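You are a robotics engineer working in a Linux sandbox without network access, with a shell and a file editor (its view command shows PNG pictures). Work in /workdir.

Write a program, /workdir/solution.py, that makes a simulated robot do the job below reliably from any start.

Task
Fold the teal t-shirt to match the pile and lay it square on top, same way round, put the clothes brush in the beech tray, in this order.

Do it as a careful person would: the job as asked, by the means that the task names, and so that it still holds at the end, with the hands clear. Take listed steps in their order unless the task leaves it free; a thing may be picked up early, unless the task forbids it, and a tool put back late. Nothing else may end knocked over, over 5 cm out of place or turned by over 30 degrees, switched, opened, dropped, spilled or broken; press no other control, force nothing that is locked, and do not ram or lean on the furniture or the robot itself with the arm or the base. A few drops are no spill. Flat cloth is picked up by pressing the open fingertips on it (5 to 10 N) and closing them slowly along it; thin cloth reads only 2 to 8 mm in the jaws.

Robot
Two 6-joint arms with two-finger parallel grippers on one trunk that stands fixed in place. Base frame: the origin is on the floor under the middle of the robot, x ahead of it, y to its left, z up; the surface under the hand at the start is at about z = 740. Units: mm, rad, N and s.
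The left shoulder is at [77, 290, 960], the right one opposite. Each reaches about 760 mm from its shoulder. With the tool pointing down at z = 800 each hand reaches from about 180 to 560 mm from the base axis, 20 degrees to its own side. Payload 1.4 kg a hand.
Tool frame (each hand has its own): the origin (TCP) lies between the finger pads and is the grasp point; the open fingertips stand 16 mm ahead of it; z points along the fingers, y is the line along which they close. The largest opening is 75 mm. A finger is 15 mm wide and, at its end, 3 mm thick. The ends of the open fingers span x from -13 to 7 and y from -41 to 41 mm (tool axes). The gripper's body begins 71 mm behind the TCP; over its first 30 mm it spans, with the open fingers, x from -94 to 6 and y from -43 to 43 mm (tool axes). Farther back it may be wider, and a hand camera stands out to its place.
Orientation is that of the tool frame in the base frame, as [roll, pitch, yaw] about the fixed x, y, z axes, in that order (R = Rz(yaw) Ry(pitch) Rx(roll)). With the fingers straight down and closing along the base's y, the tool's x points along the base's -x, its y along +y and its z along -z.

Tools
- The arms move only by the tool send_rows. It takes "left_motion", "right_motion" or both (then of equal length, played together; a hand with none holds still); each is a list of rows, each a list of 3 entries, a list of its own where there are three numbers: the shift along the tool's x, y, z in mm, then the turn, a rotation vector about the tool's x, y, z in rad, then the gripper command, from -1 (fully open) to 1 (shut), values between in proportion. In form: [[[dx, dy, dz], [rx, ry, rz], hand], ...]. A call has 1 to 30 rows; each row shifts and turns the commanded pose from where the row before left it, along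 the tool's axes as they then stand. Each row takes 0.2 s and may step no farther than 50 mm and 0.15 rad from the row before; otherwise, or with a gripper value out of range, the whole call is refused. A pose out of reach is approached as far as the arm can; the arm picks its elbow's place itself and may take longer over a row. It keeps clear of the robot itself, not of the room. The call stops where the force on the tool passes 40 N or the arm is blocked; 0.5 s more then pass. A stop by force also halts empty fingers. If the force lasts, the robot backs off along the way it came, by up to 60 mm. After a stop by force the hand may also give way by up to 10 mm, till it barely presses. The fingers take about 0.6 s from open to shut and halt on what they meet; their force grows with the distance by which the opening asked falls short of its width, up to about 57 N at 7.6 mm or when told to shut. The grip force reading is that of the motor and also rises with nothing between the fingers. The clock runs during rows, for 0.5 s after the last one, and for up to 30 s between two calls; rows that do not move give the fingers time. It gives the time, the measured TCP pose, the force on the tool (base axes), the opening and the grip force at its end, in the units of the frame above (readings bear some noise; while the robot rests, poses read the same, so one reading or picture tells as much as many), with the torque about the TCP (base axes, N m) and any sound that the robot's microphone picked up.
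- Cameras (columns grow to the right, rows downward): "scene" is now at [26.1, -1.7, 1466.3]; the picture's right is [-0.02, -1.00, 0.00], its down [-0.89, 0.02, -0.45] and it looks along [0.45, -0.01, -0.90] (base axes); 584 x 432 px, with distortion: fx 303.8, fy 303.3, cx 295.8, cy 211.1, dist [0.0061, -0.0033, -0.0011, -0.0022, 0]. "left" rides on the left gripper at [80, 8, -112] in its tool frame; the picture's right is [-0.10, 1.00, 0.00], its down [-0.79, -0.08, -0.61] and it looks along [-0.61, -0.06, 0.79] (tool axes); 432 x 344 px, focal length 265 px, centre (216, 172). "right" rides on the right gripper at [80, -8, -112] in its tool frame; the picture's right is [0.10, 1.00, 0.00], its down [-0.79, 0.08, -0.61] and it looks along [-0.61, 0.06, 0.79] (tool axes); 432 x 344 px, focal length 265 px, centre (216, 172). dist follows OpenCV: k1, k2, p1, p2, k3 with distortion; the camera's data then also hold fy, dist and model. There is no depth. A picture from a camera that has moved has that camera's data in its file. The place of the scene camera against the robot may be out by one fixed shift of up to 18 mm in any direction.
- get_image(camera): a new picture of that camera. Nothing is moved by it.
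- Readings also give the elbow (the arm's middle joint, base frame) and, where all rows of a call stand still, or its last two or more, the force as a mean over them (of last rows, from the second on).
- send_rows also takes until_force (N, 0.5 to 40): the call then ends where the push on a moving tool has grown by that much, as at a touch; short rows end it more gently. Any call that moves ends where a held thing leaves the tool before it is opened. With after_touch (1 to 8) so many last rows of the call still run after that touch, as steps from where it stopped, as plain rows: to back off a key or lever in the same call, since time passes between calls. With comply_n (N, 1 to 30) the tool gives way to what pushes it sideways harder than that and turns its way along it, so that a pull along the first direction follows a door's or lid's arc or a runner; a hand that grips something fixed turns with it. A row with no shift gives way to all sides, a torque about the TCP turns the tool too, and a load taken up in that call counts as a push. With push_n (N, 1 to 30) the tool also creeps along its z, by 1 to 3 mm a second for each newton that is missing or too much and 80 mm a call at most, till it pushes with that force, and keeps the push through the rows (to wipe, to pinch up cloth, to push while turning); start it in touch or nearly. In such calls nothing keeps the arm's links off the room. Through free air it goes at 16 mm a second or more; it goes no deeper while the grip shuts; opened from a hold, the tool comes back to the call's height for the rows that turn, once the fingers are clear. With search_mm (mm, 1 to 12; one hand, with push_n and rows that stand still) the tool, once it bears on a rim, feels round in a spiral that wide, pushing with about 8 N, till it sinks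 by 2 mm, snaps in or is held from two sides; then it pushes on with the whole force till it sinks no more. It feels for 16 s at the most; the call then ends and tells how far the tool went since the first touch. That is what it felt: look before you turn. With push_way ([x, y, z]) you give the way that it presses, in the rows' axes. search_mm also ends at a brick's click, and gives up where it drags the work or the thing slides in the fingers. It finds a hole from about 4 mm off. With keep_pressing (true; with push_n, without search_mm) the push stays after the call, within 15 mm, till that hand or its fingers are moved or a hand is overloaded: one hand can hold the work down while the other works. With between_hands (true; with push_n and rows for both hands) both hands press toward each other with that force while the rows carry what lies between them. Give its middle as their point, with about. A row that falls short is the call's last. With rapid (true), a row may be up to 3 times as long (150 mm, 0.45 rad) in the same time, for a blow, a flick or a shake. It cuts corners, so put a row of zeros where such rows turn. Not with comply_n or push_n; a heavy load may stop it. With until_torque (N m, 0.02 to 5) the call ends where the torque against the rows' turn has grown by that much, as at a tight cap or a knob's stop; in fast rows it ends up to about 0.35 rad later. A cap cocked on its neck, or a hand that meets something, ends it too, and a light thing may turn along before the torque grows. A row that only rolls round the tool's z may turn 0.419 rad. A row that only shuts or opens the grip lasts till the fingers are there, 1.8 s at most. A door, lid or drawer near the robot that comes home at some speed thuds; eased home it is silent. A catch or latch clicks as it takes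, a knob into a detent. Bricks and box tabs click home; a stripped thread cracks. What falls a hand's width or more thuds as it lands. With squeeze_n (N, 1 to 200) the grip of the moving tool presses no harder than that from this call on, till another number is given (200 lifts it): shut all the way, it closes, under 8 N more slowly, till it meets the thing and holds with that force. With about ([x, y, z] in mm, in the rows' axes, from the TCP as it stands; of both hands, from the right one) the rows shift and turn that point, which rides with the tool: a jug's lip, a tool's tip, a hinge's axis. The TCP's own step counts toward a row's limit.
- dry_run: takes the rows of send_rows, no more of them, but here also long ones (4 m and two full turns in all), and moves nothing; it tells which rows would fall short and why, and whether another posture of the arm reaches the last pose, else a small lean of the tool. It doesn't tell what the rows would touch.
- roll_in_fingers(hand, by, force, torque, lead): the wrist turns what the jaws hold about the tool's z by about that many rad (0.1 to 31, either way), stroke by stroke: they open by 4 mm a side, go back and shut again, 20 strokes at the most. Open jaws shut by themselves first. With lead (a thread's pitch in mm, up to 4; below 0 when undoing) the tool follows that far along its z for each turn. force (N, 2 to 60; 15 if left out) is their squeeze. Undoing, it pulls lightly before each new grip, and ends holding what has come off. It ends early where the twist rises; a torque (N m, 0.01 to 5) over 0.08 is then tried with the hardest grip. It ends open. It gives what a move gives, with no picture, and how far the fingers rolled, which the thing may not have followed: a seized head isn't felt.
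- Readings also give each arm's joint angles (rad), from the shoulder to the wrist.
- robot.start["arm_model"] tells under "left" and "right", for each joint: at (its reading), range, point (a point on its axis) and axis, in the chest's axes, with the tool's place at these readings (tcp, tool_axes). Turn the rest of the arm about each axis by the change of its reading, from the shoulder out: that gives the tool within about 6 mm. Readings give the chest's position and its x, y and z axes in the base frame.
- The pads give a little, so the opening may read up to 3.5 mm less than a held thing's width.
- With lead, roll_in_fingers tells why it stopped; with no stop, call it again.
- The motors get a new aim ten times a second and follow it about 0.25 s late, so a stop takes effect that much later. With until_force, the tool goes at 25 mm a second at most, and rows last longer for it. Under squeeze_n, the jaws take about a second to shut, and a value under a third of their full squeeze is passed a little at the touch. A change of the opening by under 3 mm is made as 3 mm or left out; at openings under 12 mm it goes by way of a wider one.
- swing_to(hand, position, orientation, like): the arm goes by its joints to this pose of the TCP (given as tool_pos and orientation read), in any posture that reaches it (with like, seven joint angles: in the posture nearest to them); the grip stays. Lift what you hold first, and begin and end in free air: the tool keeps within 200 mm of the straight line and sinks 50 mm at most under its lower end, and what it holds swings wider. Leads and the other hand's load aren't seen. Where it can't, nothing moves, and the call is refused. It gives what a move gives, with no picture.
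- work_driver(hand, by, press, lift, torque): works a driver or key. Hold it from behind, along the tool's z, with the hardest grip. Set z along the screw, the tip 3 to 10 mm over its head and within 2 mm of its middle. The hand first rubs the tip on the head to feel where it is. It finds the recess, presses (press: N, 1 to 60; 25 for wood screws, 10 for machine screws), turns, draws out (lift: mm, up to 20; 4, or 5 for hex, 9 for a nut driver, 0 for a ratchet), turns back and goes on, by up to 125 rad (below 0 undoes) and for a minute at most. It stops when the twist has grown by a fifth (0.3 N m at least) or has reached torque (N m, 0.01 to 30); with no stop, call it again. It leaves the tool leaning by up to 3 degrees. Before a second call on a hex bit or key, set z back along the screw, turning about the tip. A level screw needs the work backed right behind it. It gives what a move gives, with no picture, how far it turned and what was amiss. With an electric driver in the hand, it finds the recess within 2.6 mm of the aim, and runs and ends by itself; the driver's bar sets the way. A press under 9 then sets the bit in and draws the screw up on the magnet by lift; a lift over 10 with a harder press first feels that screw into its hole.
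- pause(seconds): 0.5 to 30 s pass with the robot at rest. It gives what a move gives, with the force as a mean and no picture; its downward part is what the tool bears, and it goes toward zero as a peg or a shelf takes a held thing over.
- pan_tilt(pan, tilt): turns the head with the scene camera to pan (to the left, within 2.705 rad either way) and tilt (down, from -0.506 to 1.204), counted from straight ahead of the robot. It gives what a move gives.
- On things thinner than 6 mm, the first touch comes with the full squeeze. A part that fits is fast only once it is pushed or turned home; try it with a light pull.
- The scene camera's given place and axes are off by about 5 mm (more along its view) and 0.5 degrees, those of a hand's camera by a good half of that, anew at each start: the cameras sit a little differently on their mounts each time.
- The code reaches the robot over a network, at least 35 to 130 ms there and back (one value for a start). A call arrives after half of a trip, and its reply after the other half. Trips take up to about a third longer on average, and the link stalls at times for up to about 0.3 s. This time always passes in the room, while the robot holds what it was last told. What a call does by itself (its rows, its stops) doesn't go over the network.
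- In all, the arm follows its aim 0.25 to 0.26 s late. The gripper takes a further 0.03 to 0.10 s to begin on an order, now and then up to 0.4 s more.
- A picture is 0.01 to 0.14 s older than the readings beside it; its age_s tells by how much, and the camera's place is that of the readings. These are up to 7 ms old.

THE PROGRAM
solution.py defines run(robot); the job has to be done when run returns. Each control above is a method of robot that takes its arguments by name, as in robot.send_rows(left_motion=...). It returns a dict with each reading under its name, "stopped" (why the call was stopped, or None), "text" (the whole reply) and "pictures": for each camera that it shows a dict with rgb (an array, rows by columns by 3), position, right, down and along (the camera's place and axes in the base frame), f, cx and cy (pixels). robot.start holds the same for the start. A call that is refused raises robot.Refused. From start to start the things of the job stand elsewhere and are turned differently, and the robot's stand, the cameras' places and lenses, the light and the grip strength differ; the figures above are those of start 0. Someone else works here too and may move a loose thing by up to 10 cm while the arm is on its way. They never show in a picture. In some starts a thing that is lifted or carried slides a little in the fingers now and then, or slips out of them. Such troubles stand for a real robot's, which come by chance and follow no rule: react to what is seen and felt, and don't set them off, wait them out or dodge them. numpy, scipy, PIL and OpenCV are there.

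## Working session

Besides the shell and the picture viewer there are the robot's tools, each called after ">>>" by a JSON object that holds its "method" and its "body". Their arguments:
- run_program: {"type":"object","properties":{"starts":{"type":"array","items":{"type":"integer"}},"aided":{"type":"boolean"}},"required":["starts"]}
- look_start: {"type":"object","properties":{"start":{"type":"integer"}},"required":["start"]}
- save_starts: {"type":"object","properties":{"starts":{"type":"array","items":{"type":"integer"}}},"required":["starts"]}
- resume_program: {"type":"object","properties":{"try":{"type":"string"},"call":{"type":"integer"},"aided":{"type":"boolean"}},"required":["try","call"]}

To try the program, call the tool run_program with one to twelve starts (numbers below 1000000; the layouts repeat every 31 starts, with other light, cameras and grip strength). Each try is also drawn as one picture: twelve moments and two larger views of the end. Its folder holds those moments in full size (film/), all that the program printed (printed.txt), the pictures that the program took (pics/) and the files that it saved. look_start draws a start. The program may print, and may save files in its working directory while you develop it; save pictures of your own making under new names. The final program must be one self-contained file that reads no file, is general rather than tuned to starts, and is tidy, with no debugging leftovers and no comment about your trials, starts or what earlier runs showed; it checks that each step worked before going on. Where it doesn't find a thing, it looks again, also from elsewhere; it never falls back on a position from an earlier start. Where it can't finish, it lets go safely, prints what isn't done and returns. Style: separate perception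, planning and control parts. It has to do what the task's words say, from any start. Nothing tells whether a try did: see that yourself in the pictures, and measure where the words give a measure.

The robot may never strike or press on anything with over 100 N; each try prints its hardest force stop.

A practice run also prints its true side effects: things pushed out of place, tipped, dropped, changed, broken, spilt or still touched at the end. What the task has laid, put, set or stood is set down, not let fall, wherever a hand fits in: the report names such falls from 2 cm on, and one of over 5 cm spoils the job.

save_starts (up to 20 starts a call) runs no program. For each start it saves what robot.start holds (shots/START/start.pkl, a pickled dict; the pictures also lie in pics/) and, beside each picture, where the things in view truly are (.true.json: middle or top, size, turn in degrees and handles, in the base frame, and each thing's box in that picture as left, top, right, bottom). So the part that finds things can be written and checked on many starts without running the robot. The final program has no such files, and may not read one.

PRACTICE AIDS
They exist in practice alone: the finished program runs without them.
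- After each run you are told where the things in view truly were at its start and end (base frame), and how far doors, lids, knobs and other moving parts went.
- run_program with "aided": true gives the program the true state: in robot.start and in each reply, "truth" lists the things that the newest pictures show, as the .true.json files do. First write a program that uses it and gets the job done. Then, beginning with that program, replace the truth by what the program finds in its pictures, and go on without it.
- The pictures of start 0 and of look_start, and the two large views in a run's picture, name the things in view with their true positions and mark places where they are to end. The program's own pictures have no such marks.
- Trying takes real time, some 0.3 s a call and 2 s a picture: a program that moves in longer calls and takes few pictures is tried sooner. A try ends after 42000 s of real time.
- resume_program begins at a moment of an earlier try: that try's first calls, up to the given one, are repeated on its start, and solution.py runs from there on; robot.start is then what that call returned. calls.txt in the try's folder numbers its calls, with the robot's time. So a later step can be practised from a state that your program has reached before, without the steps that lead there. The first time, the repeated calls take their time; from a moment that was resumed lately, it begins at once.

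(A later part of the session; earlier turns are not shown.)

>>> {"method": "run_program", "body": {"starts": [0,1,2,3,5,7,8,10,12,13,16,17], "aided": true}}

```text
start 0: the program ran to its end; ended at 176 s after 87 calls; force stops 0; side effects: tee pile was pushed out of place; picture: runs/037_start0/film.png
truly, at the start (base frame, mm): teal t-shirt middle [384.0, 37.0, 747.0], its own corners (two of the hem, then the upper outer ends) [[220.0, 198.0, 742.0], [202.0, -86.0, 742.0], [418.0, -202.0, 743.0], [496.0, 262.0, 743.0]], the middle of its top edge [573.0, 9.0, 746.0], 67% lying open; clothes brush middle [303.0, 333.0, 756.0], turned 114.0 degrees; tee tray top [519.0, -367.0, 745.0], turned -95.0 degrees; folded teal t-shirt middle [306.0, -395.0, 771.0], turned -91.0 degrees; folded teal t-shirt middle [303.0, -392.0, 750.0], turned -93.0 degrees
truly, at the end (base frame, mm): teal t-shirt middle [438.0, 209.0, 747.0], its own corners (two of the hem, then the upper outer ends) [[339.0, -31.0, 742.0], [404.0, -46.0, 742.0], [403.0, 353.0, 741.0], [514.0, 338.0, 745.0]], the middle of its top edge [490.0, 415.0, 742.0], 51% lying open; clothes brush middle [281.0, 537.0, 756.0], turned 170.0 degrees; tee tray top [519.0, -367.0, 745.0], turned -95.0 degrees; folded teal t-shirt middle [276.0, -192.0, 771.0], turned -55.0 degrees; folded teal t-shirt middle [272.0, -194.0, 750.0], turned -56.0 degrees; beech tray middle [519.0, -367.0, 752.0], turned -95.0 degrees; wheel knob middle [420.0, 530.0, 749.0], turned -90.0 degrees; yellow slider middle [422.0, 602.0, 757.0], turned -102.0 degrees
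Stopped: the pile could not be brought up to the t-shirt. Not done: fold the t-shirt and lay it on the pile; put the clothes brush in the tray.

start 1: the program ran to its end; ended at 262 s after 125 calls; force stops 0; side effects: none; picture: runs/037_start1/film.png
truly, at the start (base frame, mm): teal t-shirt middle [438.0, 56.0, 747.0], its own corners (two of the hem, then the upper outer ends) [[274.0, 217.0, 742.0], [256.0, -67.0, 742.0], [472.0, -183.0, 742.0], [550.0, 281.0, 742.0]], the middle of its top edge [627.0, 27.0, 746.0], 67% lying open; clothes brush middle [266.0, 273.0, 756.0], turned -1.0 degrees; tee tray top [575.0, -381.0, 745.0], turned -78.0 degrees; folded teal t-shirt middle [311.0, -351.0, 771.0], turned -85.0 degrees; folded teal t-shirt middle [312.0, -344.0, 750.0], turned -88.0 degrees; beech tray middle [575.0, -381.0, 752.0], turned -78.0 degrees
truly, at the end (base frame, mm): teal t-shirt middle [297.0, -352.0, 792.0], its own corners (two of the hem, then the upper outer ends) [[403.0, -354.0, 789.0], [385.0, -428.0, 789.0], [353.0, -326.0, 791.0], [345.0, -393.0, 792.0]], the middle of its top edge [415.0, -376.0, 782.0], 29% lying open; clothes brush middle [578.0, -388.0, 761.0], turned 14.0 degrees; tee tray top [575.0, -381.0, 745.0], turned -78.0 degrees; folded teal t-shirt middle [298.0, -363.0, 771.0], turned -102.0 degrees; folded teal t-shirt middle [309.0, -357.0, 750.0], turned -95.0 degrees; wheel knob middle [420.0, 530.0, 749.0], turned -90.0 degrees; beech tray middle [575.0, -381.0, 752.0], turned -78.0 degrees; yellow slider middle [422.0, 602.0, 757.0], turned -102.0 degrees

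start 2: the program ran to its end; ended at 140 s after 77 calls; force stops 0; side effects: tee pile was pushed out of place; picture: runs/037_start2/film.png
truly, at the start (base frame, mm): teal t-shirt middle [422.0, 66.0, 747.0], its own corners (two of the hem, then the upper outer ends) [[260.0, 229.0, 742.0], [238.0, -55.0, 742.0], [453.0, -174.0, 742.0], [537.0, 290.0, 742.0]], the middle of its top edge [611.0, 35.0, 746.0], 67% lying open; clothes brush middle [289.0, 319.0, 756.0], turned -147.0 degrees; tee tray top [524.0, -376.0, 745.0], turned -88.0 degrees; folded teal t-shirt middle [313.0, -376.0, 771.0], turned -87.0 degrees; folded teal t-shirt middle [311.0, -371.0, 750.0], turned -90.0 degrees; beech tray middle [524.0, -376.0, 752.0], turned -88.0 degrees
truly, at the end (base frame, mm): teal t-shirt middle [440.0, 215.0, 748.0], its own corners (two of the hem, then the upper outer ends) [[321.0, -22.0, 742.0], [397.0, -29.0, 742.0], [417.0, 368.0, 742.0], [513.0, 336.0, 745.0]], the middle of its top edge [487.0, 419.0, 742.0], 50% lying open; clothes brush middle [284.0, 540.0, 756.0], turned -9.0 degrees; tee tray top [524.0, -376.0, 745.0], turned -88.0 degrees; folded teal t-shirt middle [277.0, -181.0, 771.0], turned -50.0 degrees; folded teal t-shirt middle [273.0, -184.0, 750.0], turned -52.0 degrees; beech tray middle [524.0, -376.0, 752.0], turned -88.0 degrees
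Stopped: the pile is not to be seen. Not done: fold the t-shirt and lay it on the pile; put the clothes brush in the tray.

start 3: the program ran to its end; ended at 258 s after 127 calls; force stops 0; side effects: none; picture: runs/037_start3/film.png
truly, at the start (base frame, mm): teal t-shirt middle [497.0, 57.0, 747.0], its own corners (two of the hem, then the upper outer ends) [[337.0, 222.0, 742.0], [312.0, -61.0, 742.0], [525.0, -183.0, 742.0], [614.0, 280.0, 742.0]], the middle of its top edge [686.0, 24.0, 746.0], 67% lying open; clothes brush middle [392.0, 383.0, 756.0], turned 70.0 degrees; tee tray top [750.0, -297.0, 745.0], turned -105.0 degrees; folded teal t-shirt middle [411.0, -357.0, 771.0], turned -89.0 degrees; folded teal t-shirt middle [408.0, -353.0, 750.0], turned -91.0 degrees
truly, at the end (base frame, mm): teal t-shirt middle [397.0, -346.0, 791.0], its own corners (two of the hem, then the upper outer ends) [[495.0, -341.0, 795.0], [477.0, -424.0, 789.0], [455.0, -311.0, 792.0], [461.0, -374.0, 794.0]], the middle of its top edge [524.0, -359.0, 782.0], 30% lying open; clothes brush middle [760.0, -310.0, 761.0], turned -16.0 degrees; tee tray top [750.0, -297.0, 745.0], turned -105.0 degrees; folded teal t-shirt middle [403.0, -370.0, 771.0], turned -104.0 degrees; folded teal t-shirt middle [401.0, -367.0, 750.0], turned -99.0 degrees; wheel knob middle [520.0, 530.0, 749.0], turned -90.0 degrees

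start 5: the program ran to its end; ended at 293 s after 143 calls; force stops 0; side effects: none; picture: runs/037_start5/film.png
truly, at the start (base frame, mm): teal t-shirt middle [434.0, 87.0, 747.0], its own corners (two of the hem, then the upper outer ends) [[270.0, 249.0, 742.0], [252.0, -36.0, 742.0], [468.0, -152.0, 743.0], [546.0, 312.0, 743.0]], the middle of its top edge [623.0, 59.0, 746.0], 67% lying open; clothes brush middle [455.0, 420.0, 756.0], turned 103.0 degrees; tee tray top [617.0, -215.0, 745.0], turned -110.0 degrees; folded teal t-shirt middle [361.0, -311.0, 771.0], turned -89.0 degrees; folded teal t-shirt middle [358.0, -307.0, 750.0], turned -91.0 degrees
truly, at the end (base frame, mm): teal t-shirt middle [354.0, -315.0, 792.0], its own corners (two of the hem, then the upper outer ends) [[456.0, -333.0, 792.0], [438.0, -387.0, 789.0], [421.0, -280.0, 791.0], [407.0, -359.0, 793.0]], the middle of its top edge [472.0, -343.0, 780.0], 28% lying open; clothes brush middle [560.0, -165.0, 761.0], turned 138.0 degrees; tee tray top [555.0, -168.0, 745.0], turned -140.0 degrees; folded teal t-shirt middle [352.0, -326.0, 771.0], turned -105.0 degrees; folded teal t-shirt middle [358.0, -322.0, 750.0], turned -98.0 degrees; wheel knob middle [470.0, 580.0, 749.0], turned -90.0 degrees

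start 7: the program ran to its end; ended at 172 s after 83 calls; force stops 0; side effects: tee pile was pushed out of place; picture: runs/037_start7/film.png
truly, at the start (base frame, mm): teal t-shirt middle [425.0, 80.0, 747.0], its own corners (two of the hem, then the upper outer ends) [[264.0, 245.0, 742.0], [239.0, -38.0, 743.0], [454.0, -159.0, 744.0], [541.0, 303.0, 743.0]], the middle of its top edge [614.0, 46.0, 746.0], 66% lying open; clothes brush middle [424.0, 396.0, 756.0], turned 6.0 degrees; tee tray top [550.0, -203.0, 745.0], turned -100.0 degrees; wheel knob middle [420.0, 580.0, 749.0], turned -90.0 degrees; folded teal t-shirt middle [307.0, -304.0, 771.0], turned -89.0 degrees; folded teal t-shirt middle [304.0, -301.0, 750.0], turned -92.0 degrees; yellow slider middle [422.0, 652.0, 757.0], turned -102.0 degrees; red slider middle [422.0, 735.0, 757.0], turned -82.0 degrees; stop peg middle [495.0, 680.0, 755.0], turned -90.0 degrees; beech tray middle [550.0, -203.0, 752.0], turned -100.0 degrees; blue slider middle [422.0, 818.0, 757.0], turned -85.0 degrees
truly, at the end (base frame, mm): teal t-shirt middle [439.0, 206.0, 748.0], its own corners (two of the hem, then the upper outer ends) [[352.0, -36.0, 742.0], [395.0, -40.0, 742.0], [406.0, 345.0, 741.0], [522.0, 334.0, 746.0]], the middle of its top edge [490.0, 410.0, 742.0], 49% lying open; clothes brush middle [286.0, 531.0, 756.0], turned -10.0 degrees; tee tray top [550.0, -203.0, 745.0], turned -100.0 degrees; folded teal t-shirt middle [271.0, -192.0, 771.0], turned -52.0 degrees; folded teal t-shirt middle [268.0, -194.0, 750.0], turned -53.0 degrees; wheel knob middle [420.0, 580.0, 749.0], turned -90.0 degrees; beech tray middle [550.0, -203.0, 752.0], turned -100.0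 degrees
Stopped: the pile could not be brought up to the t-shirt. Not done: fold the t-shirt and lay it on the pile; put the clothes brush in the tray.

start 8: the program ran to its end; ended at 305 s after 137 calls; force stops 0; side effects: none; picture: runs/037_start8/film.png
truly, at the start (base frame, mm): teal t-shirt middle [499.0, 105.0, 747.0], its own corners (two of the hem, then the upper outer ends) [[317.0, 245.0, 742.0], [334.0, -39.0, 742.0], [563.0, -128.0, 742.0], [582.0, 343.0, 742.0]], the middle of its top edge [691.0, 101.0, 746.0], 66% lying open; clothes brush middle [487.0, 446.0, 756.0], turned -88.0 degrees; folded teal t-shirt middle [357.0, -292.0, 771.0], turned -91.0 degrees; folded teal t-shirt middle [354.0, -291.0, 750.0], turned -94.0 degrees; wheel knob middle [470.0, 580.0, 749.0], turned -90.0 degrees; yellow slider middle [472.0, 652.0, 757.0], turned -102.0 degrees; red slider middle [472.0, 735.0, 757.0], turned -82.0 degrees; stop peg middle [545.0, 680.0, 755.0], turned -90.0 degrees
truly, at the end (base frame, mm): teal t-shirt middle [362.0, -296.0, 792.0], its own corners (two of the hem, then the upper outer ends) [[463.0, -301.0, 793.0], [454.0, -357.0, 790.0], [430.0, -267.0, 791.0], [411.0, -330.0, 794.0]], the middle of its top edge [470.0, -339.0, 779.0], 29% lying open; clothes brush middle [688.0, -252.0, 761.0], turned -177.0 degrees; tee tray top [689.0, -242.0, 745.0], turned -93.0 degrees; folded teal t-shirt middle [346.0, -301.0, 771.0], turned -107.0 degrees; folded teal t-shirt middle [351.0, -301.0, 750.0], turned -99.0 degrees; wheel knob middle [470.0, 580.0, 749.0], turned -90.0 degrees

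start 10: the program ran to its end; ended at 170 s after 84 calls; force stops 0; side effects: tee pile was pushed out of place; picture: runs/037_start10/film.png
truly, at the start (base frame, mm): teal t-shirt middle [380.0, 161.0, 747.0], its own corners (two of the hem, then the upper outer ends) [[215.0, 321.0, 742.0], [199.0, 37.0, 742.0], [416.0, -78.0, 742.0], [490.0, 387.0, 742.0]], the middle of its top edge [570.0, 134.0, 746.0], 66% lying open; clothes brush middle [310.0, 463.0, 756.0], turned -21.0 degrees; tee tray top [531.0, -172.0, 745.0], turned -100.0 degrees; folded teal t-shirt middle [312.0, -294.0, 771.0], turned -88.0 degrees; folded teal t-shirt middle [309.0, -290.0, 750.0], turned -91.0 degrees; beech tray middle [531.0, -172.0, 752.0], turned -100.0 degrees
truly, at the end (base frame, mm): teal t-shirt middle [426.0, 210.0, 748.0], its own corners (two of the hem, then the upper outer ends) [[339.0, -36.0, 742.0], [430.0, -52.0, 742.0], [386.0, 352.0, 741.0], [504.0, 338.0, 745.0]], the middle of its top edge [478.0, 415.0, 742.0], 50% lying open; clothes brush middle [286.0, 534.0, 756.0], turned -10.0 degrees; tee tray top [531.0, -172.0, 745.0], turned -100.0 degrees; folded teal t-shirt middle [287.0, -190.0, 771.0], turned -57.0 degrees; folded teal t-shirt middle [285.0, -191.0, 750.0], turned -60.0 degrees; beech tray middle [531.0, -172.0, 752.0], turned -100.0 degrees
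Stopped: the pile could not be brought up to the t-shirt. Not done: fold the t-shirt and lay it on the pile; put the clothes brush in the tray.

start 12: the program ran to its end; ended at 263 s after 123 calls; force stops 0; side effects: none; picture: runs/037_start12/film.png
truly, at the start (base frame, mm): teal t-shirt middle [434.0, 37.0, 747.0], its own corners (two of the hem, then the upper outer ends) [[270.0, 199.0, 742.0], [252.0, -86.0, 742.0], [468.0, -202.0, 743.0], [546.0, 262.0, 743.0]], the middle of its top edge [623.0, 9.0, 746.0], 67% lying open; clothes brush middle [429.0, 329.0, 756.0], turned 33.0 degrees; tee tray top [625.0, -296.0, 745.0], turned -76.0 degrees; folded teal t-shirt middle [361.0, -416.0, 771.0], turned -89.0 degrees; folded teal t-shirt middle [358.0, -412.0, 750.0], turned -91.0 degrees; beech tray middle [625.0, -296.0, 752.0], turned -76.0 degrees; wheel knob middle [470.0, 530.0, 749.0], turned -90.0 degrees
truly, at the end (base frame, mm): teal t-shirt middle [347.0, -417.0, 793.0], its own corners (two of the hem, then the upper outer ends) [[448.0, -418.0, 796.0], [432.0, -491.0, 791.0], [410.0, -386.0, 791.0], [392.0, -466.0, 795.0]], the middle of its top edge [464.0, -441.0, 780.0], 28% lying open; clothes brush middle [624.0, -294.0, 761.0], turned -166.0 degrees; tee tray top [625.0, -296.0, 745.0], turned -76.0 degrees; folded teal t-shirt middle [347.0, -425.0, 771.0], turned -104.0 degrees; folded teal t-shirt middle [352.0, -421.0, 750.0], turned -97.0 degrees; wheel knob middle [470.0, 530.0, 749.0], turned -90.0 degrees

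start 13: the program ran to its end; ended at 250 s after 122 calls; force stops 0; side effects: none; picture: runs/037_start13/film.png
truly, at the start (base frame, mm): teal t-shirt middle [429.0, 52.0, 747.0], its own corners (two of the hem, then the upper outer ends) [[267.0, 215.0, 742.0], [246.0, -69.0, 742.0], [461.0, -188.0, 742.0], [543.0, 277.0, 742.0]], the middle of its top edge [618.0, 22.0, 746.0], 67% lying open; clothes brush middle [400.0, 425.0, 756.0], turned -41.0 degrees; tee tray top [651.0, -310.0, 745.0], turned -110.0 degrees; folded teal t-shirt middle [361.0, -343.0, 771.0], turned -87.0 degrees; folded teal t-shirt middle [360.0, -338.0, 750.0], turned -90.0 degrees
truly, at the end (base frame, mm): teal t-shirt middle [360.0, -343.0, 793.0], its own corners (two of the hem, then the upper outer ends) [[471.0, -350.0, 791.0], [434.0, -422.0, 789.0], [430.0, -317.0, 791.0], [418.0, -386.0, 794.0]], the middle of its top edge [475.0, -376.0, 781.0], 28% lying open; clothes brush middle [655.0, -314.0, 761.0], turned 160.0 degrees; tee tray top [651.0, -310.0, 745.0], turned -110.0 degrees; folded teal t-shirt middle [353.0, -354.0, 771.0], turned -104.0 degrees; folded teal t-shirt middle [360.0, -349.0, 750.0], turned -97.0 degrees; wheel knob middle [470.0, 530.0, 749.0], turned -90.0 degrees

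start 16: the program ran to its end; ended at 114 s after 66 calls; force stops 0; side effects: cat tee is still touched; picture: runs/037_start16/film.png
truly, at the start (base frame, mm): teal t-shirt middle [509.0, -53.0, 747.0], its own corners (two of the hem, then the upper outer ends) [[351.0, 114.0, 742.0], [322.0, -169.0, 742.0], [534.0, -293.0, 742.0], [629.0, 168.0, 742.0]], the middle of its top edge [697.0, -88.0, 746.0], 67% lying open; clothes brush middle [460.0, 302.0, 756.0], turned -80.0 degrees; wheel knob middle [470.0, 430.0, 749.0], turned -90.0 degrees; yellow slider middle [472.0, 502.0, 757.0], turned -102.0 degrees; red slider middle [472.0, 585.0, 757.0], turned -82.0 degrees; folded teal t-shirt middle [357.0, -476.0, 771.0], turned -87.0 degrees; stop peg middle [545.0, 530.0, 755.0], turned -90.0 degrees; folded teal t-shirt middle [356.0, -471.0, 750.0], turned -89.0 degrees; blue slider middle [472.0, 668.0, 757.0], turned -85.0 degrees; treat wheel middle [570.0, 630.0, 749.0], turned -90.0 degrees
truly, at the end (base frame, mm): teal t-shirt middle [525.0, -56.0, 749.0], its own corners (two of the hem, then the upper outer ends) [[354.0, 39.0, 742.0], [322.0, -166.0, 742.0], [529.0, -295.0, 742.0], [676.0, 152.0, 741.0]], the middle of its top edge [708.0, -114.0, 765.0], 66% lying open; clothes brush middle [293.0, 539.0, 756.0], turned -11.0 degrees
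Stopped: the cloth could not be pinched. Not done: fold the t-shirt and lay it on the pile; put the clothes brush in the tray.

start 17: the program ran to its end; ended at 271 s after 131 calls; force stops 0; side effects: none; picture: runs/037_start17/film.png
truly, at the start (base frame, mm): teal t-shirt middle [468.0, 86.0, 747.0], its own corners (two of the hem, then the upper outer ends) [[298.0, 241.0, 742.0], [291.0, -44.0, 742.0], [511.0, -152.0, 742.0], [571.0, 316.0, 742.0]], the middle of its top edge [658.0, 65.0, 746.0], 67% lying open; clothes brush middle [445.0, 414.0, 756.0], turned 134.0 degrees; tee tray top [601.0, -346.0, 745.0], turned -100.0 degrees; folded teal t-shirt middle [356.0, -302.0, 771.0], turned -88.0 degrees; folded teal t-shirt middle [353.0, -297.0, 750.0], turned -91.0 degrees; beech tray middle [601.0, -346.0, 752.0], turned -100.0 degrees
truly, at the end (base frame, mm): teal t-shirt middle [346.0, -297.0, 793.0], its own corners (two of the hem, then the upper outer ends) [[449.0, -295.0, 792.0], [423.0, -390.0, 791.0], [405.0, -279.0, 791.0], [405.0, -336.0, 791.0]], the middle of its top edge [465.0, -320.0, 781.0], 30% lying open; clothes brush middle [600.0, -381.0, 761.0], turned 173.0 degrees; tee tray top [598.0, -383.0, 745.0], turned -99.0 degrees; folded teal t-shirt middle [346.0, -311.0, 771.0], turned -106.0 degrees; folded teal t-shirt middle [358.0, -308.0, 750.0], turned -98.0 degrees; wheel knob middle [470.0, 580.0, 749.0], turned -90.0 degrees
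```

```bash
cd /workdir && wc -l src/*.py && python3 tools/rep.py 037
```

```text
   97 src/a_head.py
  385 src/b_see.py
  153 src/c_kin.py
  286 src/d_plan.py
  158 src/e_ctl.py
  253 src/f_job.py
 1332 total
0: r3.4 l2.7 | strip 297 -297 144 2 gap 59 | top L297 R-297 a589,589 fold L144 R2 a115,236 neck 523 374 hem 144 189 z-10
      berth -4 1 -1 drag 0 0 0 back -34 202 36/-41 196 37 end -34 202 36/-41 196 37 brush -880 -316 -5 0 TEXT4
1: r3.0 l2.7 l3.0 r4.6 | strip 129 82 103 86 gap 22 | top L120 R107 a97,102 fold L99 R76 a-116,-106 neck 117 12 hem 101 99 z38
      berth 5 3 -2 drag 0 0 0 back 28 142 -8/33 152 3 end -14 -11 -17/-3 -13 -7 brush 7 1 0 0 
2: r2.4 l2.7 | strip 394 -238 146 15 gap 54 | top L394 R-238 a467,611 fold L146 R15 a116,226 neck 547 325 hem 136 190 z1
      berth -5 0 -2 drag 0 0 0 back -26 197 37/-38 187 38 end -26 197 37/-38 187 38 brush -924 -208 -5 0 TEXT1
3: r3.4 l2.2 l6.7 r3.1 | strip 134 81 114 82 gap 27 | top L99 R75 a122,119 fold L112 R79 a-129,-104 neck 115 40 hem 82 85 z42
      berth 6 2 -3 drag 0 0 0 back 20 132 -13/16 134 -5 end -8 -13 -15/-7 -14 -8 brush 10 13 0 0 
5: r5.1 l3.9 l3.9 r4.7 | strip 141 69 109 78 gap 20 | top L122 R97 a101,116 fold L103 R78 a-104,-102 neck 120 15 hem 102 99 z42
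      berth 7 -3 -2 drag 0 0 0 back 12 107 -9/16 113 1 end -9 -15 -16/0 -15 -7 brush -6 1 0 0 
7: r4.6 l2.9 | strip 414 -258 138 13 gap 60 | top L414 R-258 a461,604 fold L138 R13 a123,231 neck 543 340 hem 160 191 z-4
      berth -4 0 -1 drag 0 0 0 back -34 113 37/-40 106 39 end -34 113 37/-40 106 39 brush -677 -387 -5 0 TEXT4
8: r3.1 l2.4 l3.5 r3.1 | strip 126 76 103 85 gap 9 | top L113 R108 a119,124 fold L101 R86 a-103,-86 neck 130 -0 hem 112 120 z37
      berth 7 -0 -3 drag 0 0 0 back -15 90 -11/-12 94 1 end -11 -9 -16/-2 -10 -5 brush 10 -0 0 0 
10: r3.1 l2.7 | strip 335 -335 159 -159 gap -34 | top L335 R-335 a556,556 fold L159 R-159 a83,83 neck 490 403 hem 127 195 z-4
      berth -2 0 -3 drag 0 0 0 back -21 105 31/-26 99 31 end -21 105 31/-26 99 31 brush -653 -364 -5 0 TEXT4
12: r5.4 l3.8 l3.5 r2.9 | strip 133 78 108 92 gap 21 | top L120 R101 a95,115 fold L107 R85 a-111,-95 neck 117 13 hem 96 98 z43
      berth 6 -0 -2 drag 0 0 0 back 10 219 -9/10 225 1 end -14 -9 -15/-6 -9 -6 brush -2 -0 0 0 
13: r4.9 l2.5 l4.5 r4.1 | strip 120 81 112 87 gap 24 | top L117 R105 a106,117 fold L104 R60 a-97,-103 neck 124 8 hem 114 95 z48
      berth 6 0 -3 drag 0 0 0 back 20 139 -12/19 145 -1 end -9 -11 -17/0 -11 -7 brush 2 5 0 0 
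16: r5.0 l0.0 l0.0 l0.0 l0.0 l0.0 | strip 637 -336 590 -170 gap -17 | top L637 R-336 a296,369 fold L590 R-170 a25,174 neck 360 370 hem 25 -19 z10
      berth -1 5 -2 drag 0 0 0 back 0 0 0/0 0 0 end 0 0 0/0 0 0 brush -1045 -9 -5 0 
17: r4.3 l2.5 l6.1 r3.8 | strip 148 65 115 91 gap 23 | top L116 R99 a104,108 fold L111 R90 a-121,-91 neck 117 24 hem 95 96 z52
      berth 6 2 -2 drag 0 0 0 back 8 91 -11/17 96 1 end -10 -9 -18/5 -11 -7 brush -2 2 0 0 
```

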